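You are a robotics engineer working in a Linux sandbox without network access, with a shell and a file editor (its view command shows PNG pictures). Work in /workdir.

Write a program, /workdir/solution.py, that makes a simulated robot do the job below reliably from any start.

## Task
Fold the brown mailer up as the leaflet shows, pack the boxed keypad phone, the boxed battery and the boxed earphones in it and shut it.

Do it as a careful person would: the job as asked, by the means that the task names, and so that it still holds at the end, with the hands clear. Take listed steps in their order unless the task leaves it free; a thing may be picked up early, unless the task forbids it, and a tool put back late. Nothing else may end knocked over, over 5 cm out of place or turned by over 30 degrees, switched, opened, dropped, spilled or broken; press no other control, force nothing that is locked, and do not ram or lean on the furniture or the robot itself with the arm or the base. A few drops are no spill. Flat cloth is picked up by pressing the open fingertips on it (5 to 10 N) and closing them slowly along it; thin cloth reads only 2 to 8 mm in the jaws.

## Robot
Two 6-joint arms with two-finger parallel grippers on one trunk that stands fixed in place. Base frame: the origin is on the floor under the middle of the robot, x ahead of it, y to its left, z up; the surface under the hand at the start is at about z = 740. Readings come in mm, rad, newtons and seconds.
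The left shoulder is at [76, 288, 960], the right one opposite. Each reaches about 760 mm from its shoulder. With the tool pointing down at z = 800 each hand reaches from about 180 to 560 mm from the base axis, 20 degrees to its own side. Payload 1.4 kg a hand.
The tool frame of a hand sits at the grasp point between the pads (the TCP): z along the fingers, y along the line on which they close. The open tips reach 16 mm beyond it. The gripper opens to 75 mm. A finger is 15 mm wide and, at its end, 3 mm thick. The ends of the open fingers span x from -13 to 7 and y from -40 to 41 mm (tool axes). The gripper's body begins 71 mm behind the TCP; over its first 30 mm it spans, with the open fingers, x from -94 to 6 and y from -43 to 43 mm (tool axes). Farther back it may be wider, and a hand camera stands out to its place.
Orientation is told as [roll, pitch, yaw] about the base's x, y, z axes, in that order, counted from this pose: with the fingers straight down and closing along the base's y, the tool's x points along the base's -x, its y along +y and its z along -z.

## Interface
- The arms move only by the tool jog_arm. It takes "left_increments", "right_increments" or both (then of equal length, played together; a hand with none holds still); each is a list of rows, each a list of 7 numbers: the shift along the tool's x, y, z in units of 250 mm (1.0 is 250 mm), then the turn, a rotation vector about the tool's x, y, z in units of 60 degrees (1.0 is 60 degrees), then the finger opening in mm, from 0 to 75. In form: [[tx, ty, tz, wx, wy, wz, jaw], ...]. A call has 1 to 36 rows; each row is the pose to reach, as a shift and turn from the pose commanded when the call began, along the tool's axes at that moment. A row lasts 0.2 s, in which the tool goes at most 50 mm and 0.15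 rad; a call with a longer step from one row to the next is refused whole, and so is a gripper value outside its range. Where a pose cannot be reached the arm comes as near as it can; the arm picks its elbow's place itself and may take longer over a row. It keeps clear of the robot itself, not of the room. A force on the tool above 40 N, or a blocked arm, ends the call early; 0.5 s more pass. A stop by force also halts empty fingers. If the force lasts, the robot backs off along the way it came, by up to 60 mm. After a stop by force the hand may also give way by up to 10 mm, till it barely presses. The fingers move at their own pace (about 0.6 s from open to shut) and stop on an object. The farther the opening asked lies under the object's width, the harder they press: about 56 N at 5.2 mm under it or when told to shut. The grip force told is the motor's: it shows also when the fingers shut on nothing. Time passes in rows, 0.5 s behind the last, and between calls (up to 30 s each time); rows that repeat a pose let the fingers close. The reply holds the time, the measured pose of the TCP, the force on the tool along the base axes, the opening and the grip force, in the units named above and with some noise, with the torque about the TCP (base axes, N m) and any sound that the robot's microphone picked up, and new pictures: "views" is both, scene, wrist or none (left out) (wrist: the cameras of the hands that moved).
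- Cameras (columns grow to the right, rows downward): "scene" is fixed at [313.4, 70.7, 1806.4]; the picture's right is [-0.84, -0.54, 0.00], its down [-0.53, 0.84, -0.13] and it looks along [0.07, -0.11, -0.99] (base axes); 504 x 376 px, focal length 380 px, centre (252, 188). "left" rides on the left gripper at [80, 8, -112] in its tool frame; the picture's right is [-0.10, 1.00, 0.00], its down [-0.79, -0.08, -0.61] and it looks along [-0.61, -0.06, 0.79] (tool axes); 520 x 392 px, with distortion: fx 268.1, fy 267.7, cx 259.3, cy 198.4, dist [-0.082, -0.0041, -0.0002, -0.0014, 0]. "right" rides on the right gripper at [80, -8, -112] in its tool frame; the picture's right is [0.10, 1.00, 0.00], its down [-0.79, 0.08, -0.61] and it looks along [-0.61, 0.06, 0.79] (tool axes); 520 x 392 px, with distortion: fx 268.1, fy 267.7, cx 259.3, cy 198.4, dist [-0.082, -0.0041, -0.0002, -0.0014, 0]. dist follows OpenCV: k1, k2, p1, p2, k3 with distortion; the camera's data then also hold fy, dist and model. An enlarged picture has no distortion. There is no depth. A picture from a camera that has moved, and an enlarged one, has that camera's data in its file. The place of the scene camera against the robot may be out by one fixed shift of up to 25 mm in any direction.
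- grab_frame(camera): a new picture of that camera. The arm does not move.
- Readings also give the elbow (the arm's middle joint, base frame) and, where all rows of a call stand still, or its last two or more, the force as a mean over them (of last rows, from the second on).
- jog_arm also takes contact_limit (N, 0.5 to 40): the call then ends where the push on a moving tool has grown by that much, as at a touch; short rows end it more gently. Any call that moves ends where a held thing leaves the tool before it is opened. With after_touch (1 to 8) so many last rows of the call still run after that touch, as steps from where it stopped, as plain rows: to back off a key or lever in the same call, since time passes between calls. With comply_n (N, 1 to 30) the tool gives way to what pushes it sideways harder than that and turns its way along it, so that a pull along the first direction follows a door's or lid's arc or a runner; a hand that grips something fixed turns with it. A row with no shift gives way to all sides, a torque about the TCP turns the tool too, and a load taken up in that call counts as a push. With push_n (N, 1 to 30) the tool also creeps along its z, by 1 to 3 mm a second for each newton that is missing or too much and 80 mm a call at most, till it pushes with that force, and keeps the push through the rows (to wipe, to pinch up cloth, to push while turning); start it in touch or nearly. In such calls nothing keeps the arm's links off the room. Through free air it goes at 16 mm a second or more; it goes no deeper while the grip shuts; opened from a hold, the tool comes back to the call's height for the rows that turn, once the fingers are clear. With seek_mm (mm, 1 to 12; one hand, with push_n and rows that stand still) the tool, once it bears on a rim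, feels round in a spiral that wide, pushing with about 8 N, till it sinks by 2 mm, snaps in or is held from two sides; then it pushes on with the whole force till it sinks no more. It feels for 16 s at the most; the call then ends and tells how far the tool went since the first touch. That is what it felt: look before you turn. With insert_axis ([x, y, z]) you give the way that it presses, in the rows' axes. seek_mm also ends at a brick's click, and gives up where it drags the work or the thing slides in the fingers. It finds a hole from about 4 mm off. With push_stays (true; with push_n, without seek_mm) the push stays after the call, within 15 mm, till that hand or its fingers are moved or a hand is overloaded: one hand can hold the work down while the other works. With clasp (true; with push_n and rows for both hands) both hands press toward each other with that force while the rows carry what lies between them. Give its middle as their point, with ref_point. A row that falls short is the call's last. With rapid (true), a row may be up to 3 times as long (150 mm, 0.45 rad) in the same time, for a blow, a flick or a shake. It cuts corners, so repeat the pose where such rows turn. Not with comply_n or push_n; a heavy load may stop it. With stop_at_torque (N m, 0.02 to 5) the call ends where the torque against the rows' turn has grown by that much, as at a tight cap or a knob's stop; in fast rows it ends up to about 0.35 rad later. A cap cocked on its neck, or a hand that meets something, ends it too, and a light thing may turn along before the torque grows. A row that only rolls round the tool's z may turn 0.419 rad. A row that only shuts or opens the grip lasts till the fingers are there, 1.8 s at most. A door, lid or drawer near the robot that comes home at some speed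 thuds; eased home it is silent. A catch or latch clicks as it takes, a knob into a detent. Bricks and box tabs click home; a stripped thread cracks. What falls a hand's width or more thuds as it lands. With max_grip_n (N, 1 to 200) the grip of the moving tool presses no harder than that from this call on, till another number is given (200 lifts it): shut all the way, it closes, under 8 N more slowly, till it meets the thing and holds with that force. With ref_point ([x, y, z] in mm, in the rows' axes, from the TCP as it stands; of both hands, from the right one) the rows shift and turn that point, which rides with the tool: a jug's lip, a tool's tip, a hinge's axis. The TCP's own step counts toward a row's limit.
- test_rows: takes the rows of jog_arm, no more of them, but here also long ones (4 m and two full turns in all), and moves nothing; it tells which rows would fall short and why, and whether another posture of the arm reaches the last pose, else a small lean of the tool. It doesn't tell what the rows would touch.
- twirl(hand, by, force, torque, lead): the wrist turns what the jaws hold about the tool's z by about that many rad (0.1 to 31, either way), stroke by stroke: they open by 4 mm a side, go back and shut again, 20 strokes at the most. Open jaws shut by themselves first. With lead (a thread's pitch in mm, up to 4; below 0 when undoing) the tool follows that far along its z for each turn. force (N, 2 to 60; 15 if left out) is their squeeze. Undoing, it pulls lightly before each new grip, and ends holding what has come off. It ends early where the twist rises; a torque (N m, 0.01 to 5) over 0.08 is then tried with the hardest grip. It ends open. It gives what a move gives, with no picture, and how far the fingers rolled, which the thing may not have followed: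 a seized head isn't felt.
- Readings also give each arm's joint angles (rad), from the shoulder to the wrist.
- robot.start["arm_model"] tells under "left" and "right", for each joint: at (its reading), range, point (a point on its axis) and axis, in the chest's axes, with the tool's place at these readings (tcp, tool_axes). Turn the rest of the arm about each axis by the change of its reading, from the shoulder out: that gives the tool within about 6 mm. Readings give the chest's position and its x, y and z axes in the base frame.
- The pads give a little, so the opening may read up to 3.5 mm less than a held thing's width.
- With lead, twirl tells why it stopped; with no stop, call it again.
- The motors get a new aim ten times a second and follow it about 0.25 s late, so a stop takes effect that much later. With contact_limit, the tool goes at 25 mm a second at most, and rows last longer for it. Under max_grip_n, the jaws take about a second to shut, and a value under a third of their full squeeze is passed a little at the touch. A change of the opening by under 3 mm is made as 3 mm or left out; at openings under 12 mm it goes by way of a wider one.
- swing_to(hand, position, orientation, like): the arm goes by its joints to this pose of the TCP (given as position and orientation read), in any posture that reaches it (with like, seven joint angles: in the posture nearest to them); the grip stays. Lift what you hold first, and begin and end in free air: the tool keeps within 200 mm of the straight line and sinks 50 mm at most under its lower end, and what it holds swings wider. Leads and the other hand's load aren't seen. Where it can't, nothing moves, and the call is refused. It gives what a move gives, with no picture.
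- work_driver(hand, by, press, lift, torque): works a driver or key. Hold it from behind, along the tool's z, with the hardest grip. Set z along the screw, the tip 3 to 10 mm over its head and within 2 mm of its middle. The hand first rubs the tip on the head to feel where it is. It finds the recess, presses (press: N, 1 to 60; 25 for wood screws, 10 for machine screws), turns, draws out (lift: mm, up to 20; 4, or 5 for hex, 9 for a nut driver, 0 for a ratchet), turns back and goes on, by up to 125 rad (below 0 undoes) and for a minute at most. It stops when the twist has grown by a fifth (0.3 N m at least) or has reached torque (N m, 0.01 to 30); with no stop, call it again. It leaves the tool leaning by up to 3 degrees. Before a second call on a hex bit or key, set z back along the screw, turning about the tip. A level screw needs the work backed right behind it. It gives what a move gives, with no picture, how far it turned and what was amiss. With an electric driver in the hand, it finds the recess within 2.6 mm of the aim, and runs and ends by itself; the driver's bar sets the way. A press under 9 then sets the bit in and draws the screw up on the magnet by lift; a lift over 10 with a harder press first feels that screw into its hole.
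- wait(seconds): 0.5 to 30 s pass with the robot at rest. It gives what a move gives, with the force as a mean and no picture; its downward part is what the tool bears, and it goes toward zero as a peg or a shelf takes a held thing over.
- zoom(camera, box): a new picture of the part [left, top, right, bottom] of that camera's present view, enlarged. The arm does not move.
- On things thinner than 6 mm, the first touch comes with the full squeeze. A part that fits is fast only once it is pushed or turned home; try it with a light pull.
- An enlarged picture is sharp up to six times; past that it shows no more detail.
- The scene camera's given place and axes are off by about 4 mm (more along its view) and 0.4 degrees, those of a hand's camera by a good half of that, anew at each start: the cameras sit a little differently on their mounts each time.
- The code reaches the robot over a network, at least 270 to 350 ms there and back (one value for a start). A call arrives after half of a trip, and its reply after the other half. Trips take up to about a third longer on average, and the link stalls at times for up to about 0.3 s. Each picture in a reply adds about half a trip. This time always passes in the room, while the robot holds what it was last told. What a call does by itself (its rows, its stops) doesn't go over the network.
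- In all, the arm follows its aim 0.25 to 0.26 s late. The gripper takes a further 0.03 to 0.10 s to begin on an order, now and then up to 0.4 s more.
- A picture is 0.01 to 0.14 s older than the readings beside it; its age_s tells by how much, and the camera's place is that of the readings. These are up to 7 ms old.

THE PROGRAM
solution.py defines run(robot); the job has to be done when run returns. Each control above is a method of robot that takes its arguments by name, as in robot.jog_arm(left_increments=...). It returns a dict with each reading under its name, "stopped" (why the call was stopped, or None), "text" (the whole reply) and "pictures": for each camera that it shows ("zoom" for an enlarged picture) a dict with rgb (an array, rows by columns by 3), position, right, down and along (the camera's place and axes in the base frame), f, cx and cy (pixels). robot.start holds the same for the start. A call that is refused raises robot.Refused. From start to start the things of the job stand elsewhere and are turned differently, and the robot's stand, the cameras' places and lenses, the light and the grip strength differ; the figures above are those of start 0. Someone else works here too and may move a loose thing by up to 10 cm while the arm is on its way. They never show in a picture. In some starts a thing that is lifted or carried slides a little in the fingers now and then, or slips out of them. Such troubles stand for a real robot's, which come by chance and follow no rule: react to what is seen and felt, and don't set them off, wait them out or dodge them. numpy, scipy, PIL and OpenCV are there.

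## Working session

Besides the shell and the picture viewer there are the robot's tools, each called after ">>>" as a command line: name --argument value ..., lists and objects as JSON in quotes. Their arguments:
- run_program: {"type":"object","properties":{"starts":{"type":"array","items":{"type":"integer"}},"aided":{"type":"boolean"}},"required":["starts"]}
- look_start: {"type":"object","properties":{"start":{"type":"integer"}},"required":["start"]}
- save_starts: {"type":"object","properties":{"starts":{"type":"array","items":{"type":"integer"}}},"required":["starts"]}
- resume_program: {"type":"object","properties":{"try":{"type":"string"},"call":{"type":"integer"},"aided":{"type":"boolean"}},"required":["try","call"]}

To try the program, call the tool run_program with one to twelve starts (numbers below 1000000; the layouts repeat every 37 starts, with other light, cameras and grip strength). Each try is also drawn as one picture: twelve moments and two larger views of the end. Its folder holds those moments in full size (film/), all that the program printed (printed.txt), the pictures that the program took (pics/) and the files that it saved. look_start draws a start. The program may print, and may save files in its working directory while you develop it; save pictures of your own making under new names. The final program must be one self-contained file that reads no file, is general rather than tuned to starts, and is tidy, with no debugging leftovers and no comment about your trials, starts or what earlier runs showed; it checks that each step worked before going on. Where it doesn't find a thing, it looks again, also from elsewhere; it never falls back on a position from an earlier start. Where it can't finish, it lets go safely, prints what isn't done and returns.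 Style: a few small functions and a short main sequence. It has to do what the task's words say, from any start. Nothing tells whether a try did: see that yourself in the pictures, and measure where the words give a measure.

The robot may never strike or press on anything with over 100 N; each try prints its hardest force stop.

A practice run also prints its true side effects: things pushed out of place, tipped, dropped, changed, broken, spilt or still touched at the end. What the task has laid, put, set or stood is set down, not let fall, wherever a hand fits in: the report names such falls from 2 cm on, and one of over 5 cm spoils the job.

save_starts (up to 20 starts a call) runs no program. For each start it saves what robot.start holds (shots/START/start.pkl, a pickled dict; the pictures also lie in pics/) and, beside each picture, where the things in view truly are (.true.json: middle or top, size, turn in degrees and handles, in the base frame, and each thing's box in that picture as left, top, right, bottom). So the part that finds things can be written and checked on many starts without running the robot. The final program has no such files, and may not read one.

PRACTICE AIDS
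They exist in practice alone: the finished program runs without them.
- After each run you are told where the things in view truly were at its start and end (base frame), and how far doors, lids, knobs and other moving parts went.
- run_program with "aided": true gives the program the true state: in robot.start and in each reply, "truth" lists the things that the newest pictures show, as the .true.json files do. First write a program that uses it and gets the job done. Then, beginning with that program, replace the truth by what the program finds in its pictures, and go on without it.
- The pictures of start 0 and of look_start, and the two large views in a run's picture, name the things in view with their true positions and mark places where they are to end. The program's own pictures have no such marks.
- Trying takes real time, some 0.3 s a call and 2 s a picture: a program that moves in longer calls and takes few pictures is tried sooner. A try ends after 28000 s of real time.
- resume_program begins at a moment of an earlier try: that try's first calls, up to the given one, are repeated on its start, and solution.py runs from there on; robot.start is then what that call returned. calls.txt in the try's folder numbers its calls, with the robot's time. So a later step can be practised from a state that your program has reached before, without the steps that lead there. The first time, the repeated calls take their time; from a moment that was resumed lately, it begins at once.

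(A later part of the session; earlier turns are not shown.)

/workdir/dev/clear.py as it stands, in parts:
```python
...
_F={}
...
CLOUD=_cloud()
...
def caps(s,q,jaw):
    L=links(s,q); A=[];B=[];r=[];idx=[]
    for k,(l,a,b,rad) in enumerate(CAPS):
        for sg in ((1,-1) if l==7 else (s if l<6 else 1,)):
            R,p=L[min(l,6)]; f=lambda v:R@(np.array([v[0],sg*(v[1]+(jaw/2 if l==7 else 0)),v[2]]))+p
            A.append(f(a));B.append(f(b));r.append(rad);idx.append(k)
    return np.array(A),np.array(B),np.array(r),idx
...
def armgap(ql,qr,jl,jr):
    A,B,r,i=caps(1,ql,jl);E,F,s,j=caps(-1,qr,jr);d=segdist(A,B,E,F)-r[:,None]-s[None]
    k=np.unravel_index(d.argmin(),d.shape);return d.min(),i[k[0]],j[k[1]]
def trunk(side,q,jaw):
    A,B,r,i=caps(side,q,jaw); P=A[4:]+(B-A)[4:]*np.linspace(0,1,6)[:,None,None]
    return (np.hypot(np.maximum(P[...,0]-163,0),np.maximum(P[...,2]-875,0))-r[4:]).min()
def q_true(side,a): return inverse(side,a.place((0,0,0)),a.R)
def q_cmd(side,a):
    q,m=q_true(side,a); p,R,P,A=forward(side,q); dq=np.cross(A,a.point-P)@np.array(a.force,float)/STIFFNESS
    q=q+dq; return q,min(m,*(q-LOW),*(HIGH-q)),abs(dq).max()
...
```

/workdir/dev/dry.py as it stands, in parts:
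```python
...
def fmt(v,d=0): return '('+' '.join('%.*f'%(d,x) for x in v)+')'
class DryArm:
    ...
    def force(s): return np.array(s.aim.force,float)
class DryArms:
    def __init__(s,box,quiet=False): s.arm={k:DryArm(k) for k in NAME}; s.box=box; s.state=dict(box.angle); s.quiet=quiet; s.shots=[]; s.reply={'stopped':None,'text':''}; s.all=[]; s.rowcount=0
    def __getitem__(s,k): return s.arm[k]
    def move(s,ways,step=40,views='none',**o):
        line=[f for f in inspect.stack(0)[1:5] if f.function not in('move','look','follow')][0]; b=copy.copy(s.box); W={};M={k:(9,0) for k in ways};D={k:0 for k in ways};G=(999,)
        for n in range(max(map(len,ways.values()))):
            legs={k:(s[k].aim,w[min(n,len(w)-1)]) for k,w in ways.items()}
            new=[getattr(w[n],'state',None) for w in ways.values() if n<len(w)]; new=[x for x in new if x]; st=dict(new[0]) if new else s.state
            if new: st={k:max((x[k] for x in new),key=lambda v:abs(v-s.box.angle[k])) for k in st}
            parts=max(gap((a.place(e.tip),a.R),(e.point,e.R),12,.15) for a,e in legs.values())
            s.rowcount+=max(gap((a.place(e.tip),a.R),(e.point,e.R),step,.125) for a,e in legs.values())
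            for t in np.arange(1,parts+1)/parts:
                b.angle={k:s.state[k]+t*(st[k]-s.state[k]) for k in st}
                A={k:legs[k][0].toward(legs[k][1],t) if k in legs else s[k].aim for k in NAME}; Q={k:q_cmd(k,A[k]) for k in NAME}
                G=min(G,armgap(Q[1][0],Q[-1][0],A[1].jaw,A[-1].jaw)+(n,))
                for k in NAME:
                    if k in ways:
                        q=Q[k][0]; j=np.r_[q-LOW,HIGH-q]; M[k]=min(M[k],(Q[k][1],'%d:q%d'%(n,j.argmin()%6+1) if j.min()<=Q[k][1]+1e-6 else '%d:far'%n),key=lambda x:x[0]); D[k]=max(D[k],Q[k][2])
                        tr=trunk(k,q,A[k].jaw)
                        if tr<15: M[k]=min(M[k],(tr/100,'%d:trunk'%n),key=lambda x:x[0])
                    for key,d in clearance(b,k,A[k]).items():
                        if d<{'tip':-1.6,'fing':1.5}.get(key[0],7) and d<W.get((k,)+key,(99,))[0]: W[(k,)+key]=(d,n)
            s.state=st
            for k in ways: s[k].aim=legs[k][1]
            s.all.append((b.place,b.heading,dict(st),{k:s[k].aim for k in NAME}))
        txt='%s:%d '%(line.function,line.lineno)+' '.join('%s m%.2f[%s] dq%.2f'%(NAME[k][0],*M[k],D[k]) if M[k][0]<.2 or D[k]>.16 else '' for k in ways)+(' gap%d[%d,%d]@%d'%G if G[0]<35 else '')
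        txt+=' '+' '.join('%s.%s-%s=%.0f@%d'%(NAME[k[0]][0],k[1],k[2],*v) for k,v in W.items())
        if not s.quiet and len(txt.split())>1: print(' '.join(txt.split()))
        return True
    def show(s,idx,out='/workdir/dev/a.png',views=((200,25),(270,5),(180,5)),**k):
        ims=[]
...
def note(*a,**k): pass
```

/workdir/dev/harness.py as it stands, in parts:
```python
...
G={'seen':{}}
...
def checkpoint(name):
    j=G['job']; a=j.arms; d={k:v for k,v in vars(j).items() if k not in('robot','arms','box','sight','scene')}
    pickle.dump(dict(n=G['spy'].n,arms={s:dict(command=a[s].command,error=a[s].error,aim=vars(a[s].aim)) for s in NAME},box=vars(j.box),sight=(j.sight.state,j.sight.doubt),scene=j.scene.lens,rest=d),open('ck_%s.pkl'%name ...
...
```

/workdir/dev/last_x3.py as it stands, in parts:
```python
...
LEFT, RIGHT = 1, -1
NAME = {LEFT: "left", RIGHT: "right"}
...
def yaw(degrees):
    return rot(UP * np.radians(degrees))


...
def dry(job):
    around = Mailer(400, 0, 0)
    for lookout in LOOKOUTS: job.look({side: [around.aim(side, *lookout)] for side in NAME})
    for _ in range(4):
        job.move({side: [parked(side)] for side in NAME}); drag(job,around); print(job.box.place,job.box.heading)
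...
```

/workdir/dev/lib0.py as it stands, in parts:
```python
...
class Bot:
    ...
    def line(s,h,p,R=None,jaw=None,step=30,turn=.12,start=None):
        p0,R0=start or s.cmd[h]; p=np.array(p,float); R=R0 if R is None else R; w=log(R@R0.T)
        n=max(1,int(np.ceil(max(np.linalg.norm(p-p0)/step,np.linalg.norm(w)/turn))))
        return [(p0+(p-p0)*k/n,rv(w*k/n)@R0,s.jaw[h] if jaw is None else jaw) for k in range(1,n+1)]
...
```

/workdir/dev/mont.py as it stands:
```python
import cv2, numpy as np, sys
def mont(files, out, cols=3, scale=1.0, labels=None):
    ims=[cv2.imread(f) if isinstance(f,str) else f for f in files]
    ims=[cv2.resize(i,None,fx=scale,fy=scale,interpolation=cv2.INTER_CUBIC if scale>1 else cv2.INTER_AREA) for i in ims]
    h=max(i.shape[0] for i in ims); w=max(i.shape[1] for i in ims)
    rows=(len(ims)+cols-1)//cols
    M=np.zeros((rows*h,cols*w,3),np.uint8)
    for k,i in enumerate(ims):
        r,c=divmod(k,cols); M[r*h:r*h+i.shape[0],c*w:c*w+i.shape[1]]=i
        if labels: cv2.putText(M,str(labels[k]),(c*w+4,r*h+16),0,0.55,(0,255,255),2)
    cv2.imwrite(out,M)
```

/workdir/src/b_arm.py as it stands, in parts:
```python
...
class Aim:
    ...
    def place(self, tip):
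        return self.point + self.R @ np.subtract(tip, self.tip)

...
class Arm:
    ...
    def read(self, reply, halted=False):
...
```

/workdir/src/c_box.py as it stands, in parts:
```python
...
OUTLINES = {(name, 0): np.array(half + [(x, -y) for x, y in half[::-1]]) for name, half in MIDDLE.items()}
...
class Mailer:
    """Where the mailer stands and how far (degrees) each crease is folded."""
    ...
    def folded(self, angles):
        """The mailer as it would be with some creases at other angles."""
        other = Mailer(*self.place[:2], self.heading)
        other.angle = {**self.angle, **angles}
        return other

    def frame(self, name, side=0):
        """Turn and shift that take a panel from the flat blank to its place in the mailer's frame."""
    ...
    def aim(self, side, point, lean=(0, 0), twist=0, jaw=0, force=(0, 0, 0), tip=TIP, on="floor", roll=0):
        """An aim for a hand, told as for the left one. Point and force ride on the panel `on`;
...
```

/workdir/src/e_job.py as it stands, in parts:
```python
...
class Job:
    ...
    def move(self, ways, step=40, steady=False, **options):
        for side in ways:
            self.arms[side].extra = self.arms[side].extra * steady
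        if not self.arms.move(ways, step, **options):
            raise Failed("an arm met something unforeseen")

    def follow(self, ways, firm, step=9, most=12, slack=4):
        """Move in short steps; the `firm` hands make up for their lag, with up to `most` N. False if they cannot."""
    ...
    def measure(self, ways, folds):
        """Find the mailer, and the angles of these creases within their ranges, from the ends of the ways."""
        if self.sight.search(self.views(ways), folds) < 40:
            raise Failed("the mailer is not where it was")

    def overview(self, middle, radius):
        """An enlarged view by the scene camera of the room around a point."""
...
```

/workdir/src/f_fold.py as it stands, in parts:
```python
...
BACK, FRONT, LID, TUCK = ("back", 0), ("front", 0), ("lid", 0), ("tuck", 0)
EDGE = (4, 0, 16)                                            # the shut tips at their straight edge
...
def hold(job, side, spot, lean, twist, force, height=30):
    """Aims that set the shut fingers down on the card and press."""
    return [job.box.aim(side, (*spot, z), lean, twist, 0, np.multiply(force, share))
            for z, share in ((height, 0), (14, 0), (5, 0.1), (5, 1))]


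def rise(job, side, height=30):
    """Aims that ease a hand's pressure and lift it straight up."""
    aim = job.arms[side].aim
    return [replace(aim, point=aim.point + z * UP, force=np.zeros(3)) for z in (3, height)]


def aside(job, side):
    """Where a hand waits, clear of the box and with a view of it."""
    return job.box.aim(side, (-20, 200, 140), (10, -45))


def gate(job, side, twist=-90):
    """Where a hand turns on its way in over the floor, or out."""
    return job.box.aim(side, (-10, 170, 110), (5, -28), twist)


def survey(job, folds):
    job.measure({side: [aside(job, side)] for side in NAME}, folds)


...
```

```bash
cd /workdir && cat > dev/plan.py <<'E'
from dry import *
import dry as _d, itertools
from scipy.ndimage import distance_transform_edt as edt
LO=np.array([-230,-260,-6.]); VOX=2.5; SH=(200,230,130)
def field(box,keys,extra=None):
    g=np.ones(SH,bool)
    for k in keys:
        R,p=box.frame(*k); yy,xx=np.nonzero(_d._F[k][::2,::2]==0); P=np.c_[xx-300,yy-300,xx*0+1.5]@R.T+p
        I=np.round((P-LO)/VOX).astype(int); I=I[((I>=0)&(I<SH)).all(1)]; g[tuple(I.T)]=0
    if extra is not None:
        I=np.round((extra-LO)/VOX).astype(int); I=I[((I>=0)&(I<SH)).all(1)]; g[tuple(I.T)]=0
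    return (edt(g)*VOX-1.5).astype('f4') if not g.all() else np.full(SH,99,'f4')
def look(F,X):
    I=np.round((X-LO)/VOX).astype(int); ok=((I>=0)&(I<SH)).all(1); I=np.clip(I,0,np.array(SH)-1)
    return np.where(ok,F[tuple(I.T)],60)
def cloud(jaw):
    P=np.r_[CLOUD['tip'],CLOUD['fing']][::2]+[0,jaw/2,0]; P=np.r_[P,P*[1,-1,1]]
    return np.r_[P,CLOUD['body'][::2],CLOUD['motor'][::2],CLOUD['cam'][::2]],len(P)
def handpts(box,side,a):
    P,_=cloud(a.jaw); return (P@a.R.T+a.place((0,0,0))-box.place)@yaw(box.heading)
def evalu(box,side,a,F,Fp,other=None,P=None,touch=None,slope=.25):
    """margins in mm (>0 is fine)"""
    P,nf=P or cloud(a.jaw); X=(P@a.R.T+a.place((0,0,0))-box.place)@yaw(box.heading)
    d=np.min([np.linalg.norm(P-t,axis=1) for t in (touch or [a.tip])],0); need=np.clip((d-12)*slope,-9,12)
    m={'card':(look(F,X)-need)[d>10].min(),'table':(X[:,2]-np.minimum(need,9))[d>10].min()}
    if Fp is not None: m['own']=(look(Fp,X)-np.clip((d-25)*.12,-9,8))[d>16].min()*2
    q,jm,dq=q_cmd(side,a); m['joint']=(jm-.15)*60; m['dq']=(.17-dq)*200
    if min(m.values())>-12:
        A,B,r,i=caps(side,q,a.jaw); Y=((A[:7]+(B-A)[:7]*np.linspace(0,1,8)[:,None,None]).reshape(-1,3)-box.place)@yaw(box.heading); rr=np.tile(r[:7],8)
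        m['arm']=(np.minimum(np.where(look(F,Y)==60,99,look(F,Y)),Y[:,2])-rr).min()-12; m['trunk']=trunk(side,q,a.jaw)-15
        if other is not None:
            qo=q_true(-side,other)[0]; m['gap']=(armgap(q,qo,a.jaw,other.jaw) if side>0 else armgap(qo,q,other.jaw,a.jaw))[0]-22
    return m
def plan(steps,grid,side=1,cap=6,change=.02,limit=35,**kw):
    """steps: (label, box, make(lx,ly,tw)->Aim, own panels, other hand's aim, touch points)"""
    Gd=np.array(list(itertools.product(*grid)),float); S=[];W=[]
    for lab,box,make,own,other,*touch in steps:
        F=field(box,[k for k in OUTLINES if k not in own]); Fp=field(box,own) if own else None; a=make(*Gd[0]); P=cloud(a.jaw)
        M=[evalu(box,side,make(*g),F,Fp,other,P,touch[0] if touch else None,**kw) for g in Gd]; W.append(M); S.append(np.array([min(m.values()) for m in M]))
    D=np.linalg.norm((Gd[:,None]-Gd)*([1,1,.6,1,1][:Gd.shape[1]]),axis=2); T=change*D**2/10+(D>limit)*1e3
    cost=lambda s:(cap-np.minimum(s,cap))**2/4
    c=cost(S[0]); back=[]
    for s in S[1:]: t=c[None]+T; back.append(t.argmin(1)); c=t.min(1)+cost(s)
    path=[c.argmin()]
    for b in back[::-1]: path.append(b[path[-1]])
    for st,i,M,s in zip(steps,path[::-1],W,S): print(st[0],fmt(Gd[i]),'%.0f'%s[i],min(M[i],key=M[i].get),'(n ok %d)'%(s>0).sum())
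    return Gd[path[::-1]]
E
cat > dev/p1.py <<'E'
from plan import *
box=Mailer(445,-5,0); box.angle.update({BACK:86,LID:10,FRONT:88})
H=box.aim(RIGHT,(0,55,4),(12,-25),-90,0,(0,-2,-13))
for ear,end in (('back ear',1),('front ear',-1)):
    steps=[]
    for ang in (-20,10,40,70,100,125,145,165):
        b=box.folded({(ear,1):ang})
        steps.append((ang,b,(lambda b:lambda lx,ly,tw:b.aim(LEFT,(74*end,139,-5),(lx,ly),tw,0,(0,0,1.6),on=ear))(b),[(ear,1)],H))
    print(ear); plan(steps,(np.arange(-30,46,7.5),np.arange(-55,1,9),np.arange(-120,46,15)))
    box.angle[ear,1]=90
E
cd dev && time python p1.py
```

```text
back ear
-20 (30 -55 -120) 2 card (n ok 27)
10 (22 -55 -120) 3 own (n ok 85)
40 (22 -55 -120) 2 own (n ok 71)
70 (8 -55 -120) 7 own (n ok 54)
100 (15 -46 -90) 3 card (n ok 17)
125 (15 -46 -90) 2 card (n ok 4)
145 (22 -46 -90) 1 card (n ok 1)
165 (30 -46 -90) -1 card (n ok 0)
front ear
-20 (45 -28 -60) 6 joint (n ok 226)
10 (45 -28 -60) 7 table (n ok 236)
40 (38 -37 -45) 6 own (n ok 230)
70 (38 -37 -30) 6 table (n ok 171)
100 (30 -37 -30) 8 card (n ok 85)
125 (22 -46 -45) 3 card (n ok 24)
145 (15 -46 -60) 1 card (n ok 2)
165 (0 -46 -75) 1 card (n ok 1)
real	0m29.953s
user	0m27.144s
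sys	0m2.894s
```

```bash
cd /workdir && cat > dev/x10.py <<'E'
def on_floor(job, side, force=13):
    return hold(job, side, (0, 40), (12, -22), -90, (0, -2, -force))

def sweep_ear(job, side, wall, peak=165):
    ear, end = (wall[0] + " ear", side), 1 if wall == BACK else -1
    postures = {BACK: [[26, 15, 15, 28], [-50, -50, -46, -44], [-120, -115, -90, -90]],
                FRONT: [[30, 30, 18, 0], [-40, -40, -44, -46], [-75, -60, -65, -75]]}[wall]
    def finger(angle, push=0, y=138, r=77):
        x_lean, y_lean, twist = (np.interp(angle, [-10, 70, 110, 165], values) for values in postures)
        return job.box.folded({ear: angle}).aim(side, (r * end, y, -4), (x_lean, y_lean), twist, 0, (0, 0, push), EDGE, ear[0])
    rest = job.box.angle[ear]
    first = finger(rest - 18)
    out = lambda aim, dy, dz: replace(aim, point=aim.point + yaw(job.box.heading) @ [0, dy * side, dz], force=np.zeros(3))
    job.move({side: [out(first, 70, 70), out(first, 40, 10)]})
    job.move({side: [first]}, 12); note('at', side)
    for angle in np.linspace(rest + 15, peak, 8):
        job.follow({side: [finger(angle, 1.5)]}, [side], step=16, most=4.5, slack=5); note('%d'%angle, side)
    job.move({side: [finger(angle, (angle - 90) / 50) for angle in (145, 120, 90)] + [out(finger(85), 15, 5), out(finger(85), 80, 40)]}, 15); note('off', side)
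    job.box.angle[ear] = 88

def fold_ears(job, side):
    job.move({-side: [gate(job, -side)] + on_floor(job, -side)}, 30)
    for wall in FRONT, BACK:
        sweep_ear(job, side, wall)
    job.move({-side: rise(job, -side, 70) + [gate(job, -side)]})
    survey(job, {})

def main(job):
    survey(job, {FRONT:(50,110),('front ear',1):(-50,20),('front ear',-1):(-50,20),BACK:(60,100),LID:(0,30)})
    for side in NAME: fold_ears(job, side)
    job.overview(job.box.place,200)
    checkpoint('ears')
def PRE(job):
    job.box.angle.update({BACK:80,LID:11,FRONT:90,('front ear',1):-30,('front ear',-1):-30}); job.arms.state=dict(job.box.angle); job.move({s:[aside(job,s)] for s in NAME})
RESUME=('037_start30','front')
E
./dry x10 at=444,-11,0; ./mk x10
```

```text
fold_ears:22 r.body-fro=-2@3
sweep_ear:14 r.body-fro=-2@0
sweep_ear:15 r.body-fro=-2@0 l.tip-feL=-4@0 l.fing-feL=-4@0
sweep_ear:17 l.tip-feL=-2@0 l.fing-feL=-2@0 r.body-fro=-2@0
sweep_ear:17 r.body-fro=-2@0
sweep_ear:17 l.fing-feL=-2@0 r.body-fro=-2@0
sweep_ear:17 l.tip-feL=-2@0 l.fing-feL=-2@0 r.body-fro=-2@0
sweep_ear:17 l.tip-feL=-2@0 l.fing-feL=-2@0 r.body-fro=-2@0
sweep_ear:17 l.tip-feL=-2@0 l.fing-feL=-2@0 r.body-fro=-2@0
sweep_ear:17 l.fing-feL=-1@0 r.body-fro=-2@0
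sweep_ear:17 r.body-fro=-2@0 l.fing-fro=-4@0 l.tip-feL=-4@0 l.fing-feL=-4@0
sweep_ear:18 l.fing-fro=1@0 l.fing-feL=-2@2 r.body-fro=-2@0 l.tip-feL=-2@2
sweep_ear:14 r.body-fro=-2@0
sweep_ear:15 r.body-fro=-2@0 l.tip-beL=-11@0 l.fing-beL=-11@0
sweep_ear:17 l.tip-beL=-11@0 l.fing-beL=-11@0 r.body-fro=-2@0
sweep_ear:17 l.tip-beL=-14@0 l.fing-beL=-14@0 r.body-fro=-2@0
sweep_ear:17 l.tip-beL=-9@0 l.fing-beL=-9@0 r.body-fro=-2@0
sweep_ear:17 l.tip-beL=-4@0 l.fing-beL=-4@0 r.body-fro=-2@0
sweep_ear:17 l.tip-beL=-2@0 l.fing-beL=-2@0 r.body-fro=-2@0
sweep_ear:17 r.body-fro=-2@0
sweep_ear:17 r.body-fro=-2@0 l.body-feL=5@0
sweep_ear:17 l.body-feL=-9@0 r.body-fro=-2@0
sweep_ear:18 l.body-feL=0@0 r.body-fro=-2@0 l.tip-beL=-2@2 l.fing-beL=-2@2
fold_ears:25 r.body-fro=1@0
fold_ears:22 l.body-fro=-2@3
sweep_ear:14 l.body-fro=-2@0
sweep_ear:15 l.body-fro=-2@0 r.tip-feR=-4@0 r.fing-feR=-4@0
sweep_ear:17 l.body-fro=-2@0 r.tip-feR=-2@0 r.fing-feR=-2@0
sweep_ear:17 l.body-fro=-2@0
sweep_ear:17 l.body-fro=-2@0 r.fing-feR=-2@0
sweep_ear:17 l.body-fro=-2@0 r.tip-feR=-2@0 r.fing-feR=-2@0
sweep_ear:17 l.body-fro=-2@0 r.tip-feR=-2@0 r.fing-feR=-2@0
sweep_ear:17 l.body-fro=-2@0 r.tip-feR=-2@0 r.fing-feR=-2@0
sweep_ear:17 l.body-fro=-2@0 r.fing-feR=-1@0
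sweep_ear:17 l.body-fro=-2@0 r.fing-fro=-4@0 r.tip-feR=-4@0 r.fing-feR=-4@0
sweep_ear:18 l.body-fro=-2@0 r.fing-fro=1@0 r.fing-feR=-2@2 r.tip-feR=-2@2
sweep_ear:14 r m0.18[0:q6] dq0.00 l.body-fro=-2@0
sweep_ear:15 l.body-fro=-2@0 r.tip-beR=-11@0 r.fing-beR=-11@0
sweep_ear:17 l.body-fro=-2@0 r.tip-beR=-11@0 r.fing-beR=-11@0
sweep_ear:17 l.body-fro=-2@0 r.tip-beR=-14@0 r.fing-beR=-14@0
sweep_ear:17 l.body-fro=-2@0 r.tip-beR=-9@0 r.fing-beR=-9@0
sweep_ear:17 l.body-fro=-2@0 r.tip-beR=-4@0 r.fing-beR=-4@0
sweep_ear:17 l.body-fro=-2@0 r.tip-beR=-2@0 r.fing-beR=-2@0
sweep_ear:17 l.body-fro=-2@0
sweep_ear:17 l.body-fro=-2@0 r.body-feR=5@0
sweep_ear:17 l.body-fro=-2@0 r.body-feR=-9@0
sweep_ear:18 l.body-fro=-2@0 r.body-feR=0@0 r.tip-beR=-2@2 r.fing-beR=-2@2
fold_ears:25 l.body-fro=1@0
rows 294 aims 84
```

```bash
cd /workdir && python - <<'E'
s=open('dev/dry.py').read()
a=s.index("        txt='%s:%d '"); b=s.index("        return True\n    def show")
s=s[:a]+'''        key='%s:%d'%(line.function,line.lineno)
        if not s.out or s.out[-1][0]!=key: s.out.append([key,{},0])
        rec=s.out[-1][1]; c=s.out[-1][2]; s.out[-1][2]+=len(max(ways.values(),key=len))
        def put(k,v,t):
            if v<rec.get(k,(1e9,))[0]: rec[k]=(v,t)
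        for k in ways:
            if M[k][0]<.2: put((k,'m'),M[k][0],'%s m%.2f[%s+%d]'%(NAME[k][0],*M[k],c))
            if D[k]>.16: put((k,'d'),-D[k],'%s dq%.2f'%(NAME[k][0],D[k]))
        if G[0]<28: put('g',G[0],'gap%d[%d,%d]@%d'%(*G[:3],G[3]+c))
        for k,v in W.items():
            if k[0] in ways and (v[0]<-4.5 or k[1] not in('tip','fing')): put((k[0],k[1].replace('tip','fing'),k[2]),v[0],'%s.%s-%s=%.0f@%d'%(NAME[k[0]][0],k[1],k[2],v[0],v[1]+c))
'''+s[b:]
s=s.replace("s.rowcount=0\n","s.rowcount=0; s.out=[]\n")
open('dev/dry.py','w').write(s)
s=open('dry').read()
s=s.replace("print('rows'","for k,rec,_ in arms.out:\n    if rec: print(k,*[t for v,t in rec.values()])\nprint('rows'")
open('dry','w').write(s)
s=open('dev/x10.py').read()
s=s.replace("(0, 40), (12, -22)","(12, 40), (12, -22)").replace("for wall in FRONT, BACK","for wall in BACK, FRONT").replace("finger(rest - 18)","finger(rest - 25 - 7 * end)").replace("[-10, 70, 110, 165]","[0, 70, 110, 165]").replace("[-120, -115, -90, -90]","[-115, -112, -90, -90]")
open('dev/x10.py','w').write(s)
E
./dry x10 at=444,-11,0; ./mk x10
```

```text
sweep_ear:15 l.tip-beL=-11@0 l.body-wL=5@0
sweep_ear:17 l.tip-beL=-14@1
sweep_ear:15 r.tip-beR=-11@0 r.body-wR=5@0
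sweep_ear:17 r.tip-beR=-14@1
rows 294 aims 84
```

>>> resume_program --try "037_start30" --call 170 --aided true

```text
start 30: the program ran to its end; ended at 534 s after 105 calls; force stops 0; side effects: none; picture: runs/038_start30/film.png
truly, at the start (base frame, mm): brown mailer middle [409.0, -78.0, 741.0], turned -84.0 degrees; boxed keypad phone middle [569.0, 327.0, 749.0], turned 131.0 degrees; brown mailer inside top [413.0, -78.0, 743.0], turned -84.0 degrees; boxed battery middle [599.0, -274.0, 748.0], turned 30.0 degrees; boxed earphones middle [608.0, -383.0, 748.0], turned -61.0 degrees; brown mailer left front ear middle [308.0, 34.0, 741.0], turned to -0.0 degrees (shut 90.0, open 0.0); brown mailer left outer wall middle [396.0, 51.0, 741.0], turned to -0.0 degrees (shut 90.0, open 0.0); brown mailer left wall top middle [393.0, 86.0, 741.0], turned to 0.0 degrees (shut 90.0, open 0.0); brown mailer left inner wall middle [390.0, 120.0, 741.0], turned to 0.0 degrees (shut 90.0, open 0.0); brown mailer front wall middle [319.0, -87.0, 741.0], turned to 0.0 degrees (shut 90.0, open 0.0); brown mailer left back ear middle [486.0, 51.0, 741.0], turned to 0.0 degrees (shut 90.0, open 0.0); brown mailer back wall middle [499.0, -70.0, 741.0], turned to -0.0 degrees (shut 90.0, open 0.0); brown mailer right front ear middle [332.0, -208.0, 741.0], turned to -0.0 degrees (shut 90.0, open 0.0); brown mailer right outer wall middle [421.0, -208.0, 741.0], turned to -0.0 degrees (shut 90.0, open 0.0); brown mailer left lid wing middle [577.0, 49.0, 741.0], turned to 0.0 degrees (shut 90.0, open 0.0); brown mailer right inner wall middle [428.0, -277.0, 741.0], turned to 0.0 degrees (shut 90.0, open 0.0)
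truly, at the end (base frame, mm): brown mailer middle [457.0, -14.0, 741.0], turned -92.0 degrees; boxed keypad phone middle [569.0, 324.0, 749.0], turned 132.0 degrees; brown mailer inside top [461.0, -14.0, 743.0], turned -92.0 degrees; boxed battery middle [599.0, -274.0, 748.0], turned 30.0 degrees; boxed earphones middle [608.0, -383.0, 748.0], turned -61.0 degrees; brown mailer left inner wall middle [463.0, 185.0, 742.0], turned to 0.0 degrees (shut 90.0, open 0.0); brown mailer left lid wing middle [552.0, 94.0, 858.0], turned to 1.1 degrees (shut 90.0, open 0.0); brown mailer right inner wall middle [452.0, -213.0, 742.0], turned to -0.0 degrees (shut 90.0, open 0.0); brown mailer left wall top middle [462.0, 151.0, 742.0], turned to 0.7 degrees (shut 90.0, open 0.0); brown mailer left front ear middle [422.0, 85.0, 775.0], turned to 82.6 degrees (shut 90.0, open 0.0); brown mailer right wall top middle [453.0, -179.0, 742.0], turned to 0.5 degrees (shut 90.0, open 0.0); brown mailer right lid wing middle [546.0, -127.0, 858.0], turned to 0.0 degrees (shut 90.0, open 0.0); brown mailer right front ear middle [417.0, -111.0, 775.0], turned to 84.0 degrees (shut 90.0, open 0.0); brown mailer left outer wall middle [461.0, 116.0, 742.0], turned to 0.0 degrees (shut 90.0, open 0.0); brown mailer left back ear middle [505.0, 84.0, 779.0], turned to 81.1 degrees (shut 90.0, open 0.0); brown mailer right outer wall middle [454.0, -144.0, 742.0], turned to 0.0 degrees (shut 90.0, open 0.0)
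truly, parts that move: brown mailer left front ear turns from 90 (shut) to 0 (open) degrees: -0 at the start, -69 to 154.8 on the way, 82.6 at the end; brown mailer left outer wall turns from 90 (shut) to 0 (open) degrees: -0 at the start, -5.7 to 0.1 on the way, 0 at the end; brown mailer left wall top turns from 90 (shut) to 0 (open) degrees: 0 at the start, 0 to 4.4 on the way, 0.7 at the end; brown mailer left inner wall turns from 90 (shut) to 0 (open) degrees: 0 at the start, 0 to 0.1 on the way, 0 at the end; brown mailer front wall turns from 90 (shut) to 0 (open) degrees: 0 at the start, 0 to 158.4 on the way, 81.1 at the end; brown mailer left back ear turns from 90 (shut) to 0 (open) degrees: 0 at the start, -12 to 156.9 on the way, 81.1 at the end; brown mailer back wall turns from 90 (shut) to 0 (open) degrees: -0 at the start, -0 to 77.9 on the way, 69 at the end; brown mailer right front ear turns from 90 (shut) to 0 (open) degrees: -0 at the start, -69 to 159.3 on the way, 84 at the end
171  see 430 (444.6 -11.7) -1.9 /(455 -15) -2 fro=91.9/None feL=-37.6/-35.4 feR=-28.4/-35.4 bac=73.9/None lid=19.3/None
174 at l(92 150 18) F(2.3 -4.5 -3.4) M(455 -15) h-2 t0 beL=-12 bac=77.1 fro=92.2 feR=-35.4 wL=1.2
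186 27 l(55 142 26) F(2.5 -6.1 -5.7)  beL=30.5 bac=73.1
187 47 l(36 125 25) F(0.1 -2.3 -1.4) M(455 -16) h-3 t0 beL=57.8 feL=-35.4
189 66 l(29 114 29) F(-1.3 0.5 1.9)  beL=73.8 bac=74.3
190 86 l(26 104 32) F(-0.4 -0.4 0.8)  beL=85.2
192 106 l(23 87 31) F(-0.1 -0.3 0.2)  beL=106.1
193 125 l(28 76 30) F(0.9 -1.0 -1.1) M(455 -15) h-3 t0 beL=120.7
194 145 l(38 65 28) F(1.2 -1.1 -1.2)  beL=138.8 bac=71.4
195 165 l(49 58 22) F(1.1 -0.9 -0.6)  beL=156.9 lid=10.9
196 off l(21 184 66) F(-1.3 1.1 2.0)  beL=81.3
198 at l(-99 115 21) F(1.4 -1.0 -1.8) M(456 -15) h-3 t0 
201 -22 l(-77 133 23) F(0.5 -0.3 -0.8)  feL=-21.8
203 4 l(-62 136 19) F(0.4 0.2 -0.0)  feL=-2.3
205 31 l(-42 134 18) F(0.1 0.2 0.5)  feL=30.6
207 57 l(-26 122 19) F(1.3 -1.3 -1.3)  feL=57.2
209 84 l(-17 105 17) F(-0.4 -1.1 0.3)  feL=83.1
211 111 l(-19 84 17) F(0.0 -1.2 -0.3)  feL=111.7
213 138 l(-27 67 18) F(-0.3 -1.4 -0.9)  feL=134.5 fro=89.2
215 165 l(-41 57 18) F(-0.9 -1.0 -0.8)  feL=154.8 fro=84.9
216 off l(-17 183 54) F(-1.8 1.8 2.7)  feL=82.7
218  see 450 (445.4 -12.1) -2.3 /(456 -15) -3 
221 at r(102 149 13) F(2.3 -5.4 -3.8)  beR=-14.4
225 15 r(92 148 17) F(0.1 -8.1 -3.1) M(456 -15) h-2 t0 beR=-3.3
236 36 r(41 131 23) F(0.6 -0.9 0.5) M(457 -14) h-2 t0 beR=48.7 bac=75.2
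240 57 r(34 120 31) F(-0.9 0.0 1.0)  beR=63.7 bac=69
242 79 r(24 109 30) F(0.2 -0.8 -0.3)  beR=78.1
245 100 r(24 91 33) F(0.6 -1.4 -1.6)  beR=98.5
247 122 r(27 78 29) F(0.9 -1.2 -1.1)  beR=113.7
249 143 r(36 63 28) F(0.5 -0.6 -0.6)  beR=133.8
251 165 r(48 56 23) F(1.7 -1.1 -1.8)  beR=151.4
252 off r(23 184 69) F(-0.4 0.6 1.1)  beR=81.5
254 at r(-95 121 20) F(1.2 -0.9 -2.0)  
257 -13 r(-71 136 22) F(1.5 -0.7 -2.2)  feR=-15.2
259 11 r(-57 137 18) F(0.5 0.2 -0.6)  feR=4.9
261 37 r(-40 132 18) F(0.7 -0.3 0.2)  feR=32.5
263 62 r(-21 120 18) F(0.3 -0.6 -0.0)  feR=60.8
265 88 r(-17 101 18) F(-0.1 -1.2 -0.6)  feR=85.7
267 113 r(-17 83 17) F(0.2 -1.8 -1.2)  feR=111
269 139 r(-28 66 17) F(-0.6 -0.9 -0.5)  feR=136.7 fro=84.8
271 165 r(-43 56 18) F(-1.2 -0.2 0.3)  feR=159.3 fro=81.1
272 off r(-18 183 56) F(-0.9 0.9 1.6)  feR=84
274  see 467 (446.9 -10.7) -1.2 /(457 -14) -2 
== checkpoint ears 275 t=0
```

```bash
cd /workdir && cat > dev/x11.py <<'E'
def on_floor(job, side, force=13, push=2):
    return hold(job, side, (12, 40), (12, -22), -90, (0, -push, -force))

def rolled(job, side, outer, curl):
    return job.box.folded({("outer", side): outer, ("rim", side): curl / 2, ("inner", side): curl / 2})

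def lift_side(job, side, peak=60):
    def pad(angle, out=0, push=0, lift=0, z=0.5):
        return rolled(job, side, angle, min(angle, 20)).aim(side, (-25, 229 + out, z), (angle / 4, -8 - angle / 3), 0, 56, (0, -push, lift), (1, 28, 16), "inner")
    job.move({side: [pad(0, 8, z=50), pad(0, 8, z=8)]}, 25)
    job.move({side: [pad(0, 8, 0, -1), pad(0, 8, 0, -3), pad(0, 8, 0, -3), pad(0, 3, 1, -2), pad(0, 0, 2, -2)]
              + [pad(0, 0, 7, lift) for lift in np.arange(-2, 1.1, 0.5)]}, 4); note('set', side)
    for angle, push in ((3,6),(10,5),(20,4),(35,3),(peak,2.5)):
        job.move({side: [pad(angle, 0, push, 1.2)]}, 4); note('%d'%angle, side)
    job.move({side: [pad(peak - 15, 0, 1, 0.5), pad(peak / 2, 3), pad(peak / 2 - 5, 25)]}, 10); note('off', side)

def roll_side(job, side):
    def finger(outer, curl, lean, jaw=0, force=(0, 0), y=214, z=-1.5):
        aim = rolled(job, side, outer, curl).aim(side, (-28, y, z), (14, lean), 0, jaw, tip=(1, -jaw / 2, 16), on="inner")
        return replace(aim, force=yaw(job.box.heading) @ [0, force[0] * side, force[1]])
    rest = job.box.angle["outer", side]
    job.move({side: [finger(rest, 10, -50, y=260, z=-18)]})
    job.move({side: [finger(rest, 10, -55, z=-18)]}, 12); note('under', side)
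    for way in ((rest + 15, 15, -55, 0, (-0.7, 0.8), 214, -6), (70, 20, -55, 0, (-1.2, 0.4)), (88, 25, -50, 0, (-1.7, 0)), (90, 50, -40, 20, (-1.8, -1.5)), (90, 75, -25, 52, (-1.2, -2.5)), (90, 90, -15, 58, (-0.5, -2.8))):
        job.follow({side: [finger(*way)]}, [side], step=15, most=5, slack=5); note('%d %d'%way[:2], side)
    for curl, lean, jaw, down in ((105, -8, 54, 2.7), (120, -3, 49, 2.4), (130, 0, 44, 2.2), (140, 0, 38, 1.8), (150, 0, 32, 1.5), (160, 0, 25, 1), (170, 0, 17, 0.7), (178, 0, 12, 0.5)):
        job.follow({side: [finger(90, curl, lean, jaw, (0, -down), z=0)]}, [side], step=15, most=5, slack=4); note('%d'%curl, side)
    job.move({side: [finger(90, 180, 0, 6, z=2)] * 4}, views='both'); note('pinch', side)
    job.move({side: [finger(90, 180, 0, 30, z=-10)] * 3}); note('open', side)
    job.move({side: rise(job, side, 80)}); note('up', side)

def main(job):
    job.box.angle.update({BACK:69,LID:11,FRONT:81,**{(e+' ear',s):82 for e in('front','back') for s in NAME}})
    side=LEFT
    job.move({-side: [gate(job, -side)] + on_floor(job, -side, 17, 3)}, 30)
    lift_side(job, side)
    job.measure({side:[aside(job,side)]},{('outer',side):(0,60),('rim',side):(0,20),('inner',side):(0,20)})
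    checkpoint('lifted')
    roll_side(job, side)
    job.move({-side: rise(job, -side, 70) + [gate(job, -side)]})
    survey(job,{})
    job.overview(job.box.place,200)
    checkpoint('side1')
def PRE(job):
    job.box.angle.update({BACK:80,LID:11,FRONT:85,**{(e+' ear',s):82 for e in('front','back') for s in NAME}}); job.arms.state=dict(job.box.angle); job.move({s:[aside(job,s)] for s in NAME})
RESUME=('038_start30','ears')
E
./dry x11 at=446,-11,0; ./mk x11
```

```text
roll_side:25 l.tip-iL=-6@0
roll_side:27 l.tip-feL=-5@6
roll_side:28 l.tip-feL=-6@0
main:40 gap27[8,15]@1
rows 183 aims 58
```

>>> resume_program --try "038_start30" --call 275 --aided true

```text
start 30: the program ran to its end; ended at 639 s after 64 calls; force stops 0; side effects: none; picture: runs/039_start30/film.png
truly, at the start (base frame, mm): brown mailer middle [409.0, -78.0, 741.0], turned -84.0 degrees; boxed keypad phone middle [569.0, 327.0, 749.0], turned 131.0 degrees; brown mailer inside top [413.0, -78.0, 743.0], turned -84.0 degrees; boxed battery middle [599.0, -274.0, 748.0], turned 30.0 degrees; boxed earphones middle [608.0, -383.0, 748.0], turned -61.0 degrees; brown mailer left front ear middle [308.0, 34.0, 741.0], turned to -0.0 degrees (shut 90.0, open 0.0); brown mailer left outer wall middle [396.0, 51.0, 741.0], turned to -0.0 degrees (shut 90.0, open 0.0); brown mailer left wall top middle [393.0, 86.0, 741.0], turned to 0.0 degrees (shut 90.0, open 0.0); brown mailer left inner wall middle [390.0, 120.0, 741.0], turned to 0.0 degrees (shut 90.0, open 0.0); brown mailer front wall middle [319.0, -87.0, 741.0], turned to 0.0 degrees (shut 90.0, open 0.0); brown mailer left back ear middle [486.0, 51.0, 741.0], turned to 0.0 degrees (shut 90.0, open 0.0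); brown mailer back wall middle [499.0, -70.0, 741.0], turned to -0.0 degrees (shut 90.0, open 0.0); brown mailer right front ear middle [332.0, -208.0, 741.0], turned to -0.0 degrees (shut 90.0, open 0.0); brown mailer right outer wall middle [421.0, -208.0, 741.0], turned to -0.0 degrees (shut 90.0, open 0.0); brown mailer left lid wing middle [577.0, 49.0, 741.0], turned to 0.0 degrees (shut 90.0, open 0.0); brown mailer right inner wall middle [428.0, -277.0, 741.0], turned to 0.0 degrees (shut 90.0, open 0.0)
truly, at the end (base frame, mm): brown mailer middle [457.0, -14.0, 741.0], turned -92.0 degrees; boxed keypad phone middle [569.0, 324.0, 749.0], turned 132.0 degrees; brown mailer inside top [461.0, -14.0, 743.0], turned -92.0 degrees; boxed battery middle [599.0, -274.0, 748.0], turned 30.0 degrees; boxed earphones middle [608.0, -383.0, 748.0], turned -61.0 degrees; brown mailer left wall top middle [461.0, 125.0, 794.0], turned to 27.8 degrees (shut 90.0, open 0.0); brown mailer left inner wall middle [461.0, 99.0, 814.0], turned to 69.0 degrees (shut 90.0, open 0.0); brown mailer right lid wing middle [528.0, -126.0, 861.0], turned to 0.0 degrees (shut 90.0, open 0.0); brown mailer left lid wing middle [534.0, 94.0, 861.0], turned to 1.0 degrees (shut 90.0, open 0.0); brown mailer right inner wall middle [452.0, -213.0, 742.0], turned to -0.0 degrees (shut 90.0, open 0.0); brown mailer right wall top middle [453.0, -179.0, 742.0], turned to 0.4 degrees (shut 90.0, open 0.0); brown mailer right front ear middle [417.0, -110.0, 775.0], turned to 83.9 degrees (shut 90.0, open 0.0); brown mailer left outer wall middle [461.0, 104.0, 766.0], turned to 50.8 degrees (shut 90.0, open 0.0); brown mailer left front ear middle [422.0, 85.0, 775.0], turned to 82.7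 degrees (shut 90.0, open 0.0); brown mailer right outer wall middle [454.0, -144.0, 742.0], turned to 0.0 degrees (shut 90.0, open 0.0); brown mailer right back ear middle [495.0, -114.0, 776.0], turned to 81.4 degrees (shut 90.0, open 0.0)
truly, parts that move: brown mailer left front ear turns from 90 (shut) to 0 (open) degrees: -0 at the start, -35.4 to 154.8 on the way, 82.7 at the end; brown mailer left outer wall turns from 90 (shut) to 0 (open) degrees: -0 at the start, -0 to 92.1 on the way, 50.8 at the end; brown mailer left wall top turns from 90 (shut) to 0 (open) degrees: 0 at the start, 0 to 55.9 on the way, 27.8 at the end; brown mailer left inner wall turns from 90 (shut) to 0 (open) degrees: 0 at the start, 0 to 115.9 on the way, 69 at the end; brown mailer front wall turns from 90 (shut) to 0 (open) degrees: 0 at the start, 0 to 92.2 on the way, 81.1 at the end; brown mailer left back ear turns from 90 (shut) to 0 (open) degrees: 0 at the start, -12 to 156.9 on the way, 81.3 at the end; brown mailer back wall turns from 90 (shut) to 0 (open) degrees: -0 at the start, -0 to 78 on the way, 78 at the end; brown mailer right front ear turns from 90 (shut) to 0 (open) degrees: -0 at the start, -35.4 to 159.3 on the way, 83.9 at the end
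278 set l(-24 226 1) F(-0.1 -6.2 0.8) w57 M(457 -14) h-2 t0 feR=83.9 beR=81.5 bac=69 fro=81.1 feL=82.6 beL=81.1
279 3 l(-24 226 10) F(0.1 -5.9 1.0) w57  iL=1.2 rL=1.5 oL=2.6
280 10 l(-24 223 31) F(0.1 -5.0 0.6) w57  iL=7 rL=7.5 oL=6.4
281 20 l(-24 210 61) F(-0.4 -3.7 0.7) w57  iL=12.9 rL=13.7 oL=14.2
282 35 l(-25 189 88) F(-0.3 -1.9 0.3) w57  rL=16.8 oL=28.4
283 60 l(-28 146 114) F(-0.6 -0.8 1.2) w57  iL=7.6 rL=12.2 oL=57 wL=1.1
284 off l(-26 221 91) F(-0.3 0.5 0.7) w56  iL=1.1 rL=4.7 oL=25 lid=10.7
285  see 193 (446.5 -7.1) -1.0 /(457 -14) -2 oL=26.5/None rL=1.0/4.7 iL=2.9/1.1
== checkpoint lifted 285 t=565
287 under l(-27 210 46) F(0.0 -0.6 -0.3)  
291 41 15 l(-27 180 83) F(-0.5 0.5 0.5)  rL=6.1 oL=41
296 70 20 l(-29 124 113) F(0.3 -0.5 0.6)  iL=4.2 rL=8.8 feL=85 oL=69.9
299 88 25 l(-27 83 116) F(-0.2 -0.1 0.4)  feL=89.6 oL=90 beL=90.1
301 90 50 l(-28 59 106) F(-0.0 -0.6 -2.5) w20  iL=14.1 rL=26 feL=96.3 oL=91.2 beL=94.8
303 90 75 l(-28 51 84) F(-0.1 0.4 -2.8) w52  iL=13.2 rL=55.9 feL=90.6 oL=89.8 beL=98.3
304 90 90 l(-28 48 74) F(0.6 0.2 -4.7) w58  iL=28.1
305 105 l(-29 50 58) F(0.4 0.6 -4.3) w54  rL=41.6 feL=89.7 iL=67.1 beL=95.2
309 120 l(-27 50 50) F(1.3 -0.5 -6.3) w49  rL=33 iL=86.4 beL=93.6
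313 130 l(-25 52 45) F(1.4 0.0 -7.2) w44  iL=94.7 rL=29.6 beL=92.3
317 140 l(-25 58 44) F(1.8 -1.2 -9.5) w39  iL=105.6 rL=23.3 beL=89.3
321 150 l(-25 62 44) F(2.6 -1.3 -11.8) w34  iL=110.5 rL=21.5 bac=71.7
325 160 l(-25 67 44) F(3.4 -1.4 -13.9) w30  rL=24.8 iL=111.5 bac=73
329 170 l(-25 75 43) F(3.9 -1.4 -15.3) w24  rL=29.1 iL=113.8 bac=74.6
333 178 l(-25 80 43) F(3.8 -1.2 -15.6) w20  rL=34.8 iL=115.1 bac=76.4
334 pinch l(-25 84 43) F(2.7 -0.7 -11.2) w18  rL=38.2
335 open l(-21 68 35) F(1.1 0.5 -6.0) w30 M(458 -14) h-2 t0 iL=108.4 rL=40.1
336 up l(-32 77 95) F(-0.1 0.9 1.7) w30 M(457 -14) h-2 t0 iL=69.2 feL=83 rL=27.8 oL=50.8 beL=81.7
338  see 288 (446.3 -12.2) -1.0 /(457 -14) -2 
== checkpoint side1 339 t=0
```

```bash
cd /workdir && ls runs/039_start30/pics | grep png | tail -8; python - <<'E'
import pickle,sys,cv2,numpy as np; sys.path.insert(0,'dev')
from mont import mont
P=pickle.load(open('runs/039_start30/pics.pkl','rb'))
r=[p for p in P if p['n']==334][0]; g=lambda r,k:np.ascontiguousarray(r['pictures'][k]['rgb'][...,::-1])
r2=[p for p in P if p['n']==338][0]
mont([g(r,'left'),g(r2,'left'),g(r2,'right'),g(P[-1],'zoom')],'dev/a.png',2,1.15)
E
```

```text
327_zoom.png
338_left.png
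389_left.png
389_scene.png
393_left.png
393_right.png
394_zoom.png
```

View /workdir/dev/a.png

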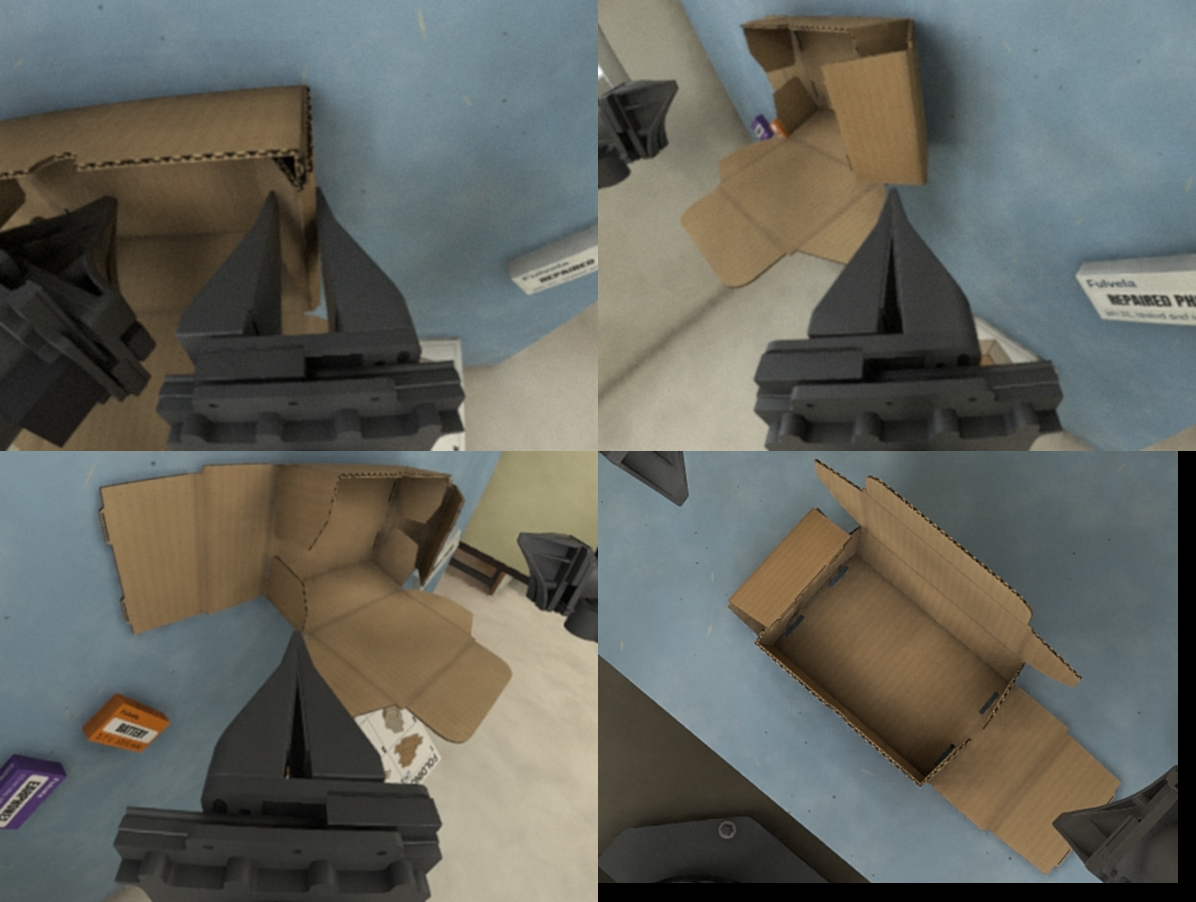

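```bash
cd /workdir && cat > dev/p1.py <<'E'
from plan import *
box=Mailer(445,-5,0); box.angle.update({BACK:88,LID:3,FRONT:90,('front ear',1):-35})
H=box.aim(RIGHT,(12,40,4),(12,-22),-90,0,(0,-2,-13))
for ear,end,L,grid in (('back ear',1,((-38,-62),(-38,-38),(0,0),(40,40),(70,70),(100,100)),(np.arange(-15,31,7.5),np.arange(-55,-20,6),np.arange(-45,46,15))),
   ('back ear',1,((52,25),(60,60),(90,90),(125,125),(155,155)),(np.arange(0,46,7.5),np.arange(-50,1,7),np.arange(-120,-44,15)))):
    steps=[]
    for a0,ang in L:
        b=box.folded({(ear,1):ang})
        steps.append((ang,box.folded({(ear,1):a0}),(lambda b:lambda lx,ly,tw:b.aim(LEFT,(73*end,139,-4),(lx,ly),tw,0,(0,0,1.6),EDGE,on=ear))(b),[(ear,1)] if a0==ang else [],H))
    print(ear); plan(steps,grid,change=.1)
E
cd dev && time python p1.py
```

```text
back ear
-62 (0 -55 -45) 1 card (n ok 1)
-38 (8 -55 -30) 4 own (n ok 45)
0 (15 -55 -15) 6 own (n ok 64)
40 (15 -55 0) 9 card (n ok 78)
70 (15 -55 15) 6 card (n ok 41)
100 (22 -49 30) 4 card (n ok 10)
back ear
25 (8 -50 -120) 4 card (n ok 3)
60 (22 -43 -120) -1 card (n ok 0)
90 (15 -50 -105) 2 own (n ok 8)
125 (15 -50 -105) 3 card (n ok 3)
155 (22 -50 -90) -4 card (n ok 0)
real	0m13.281s
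user	0m11.398s
sys	0m1.810s
```

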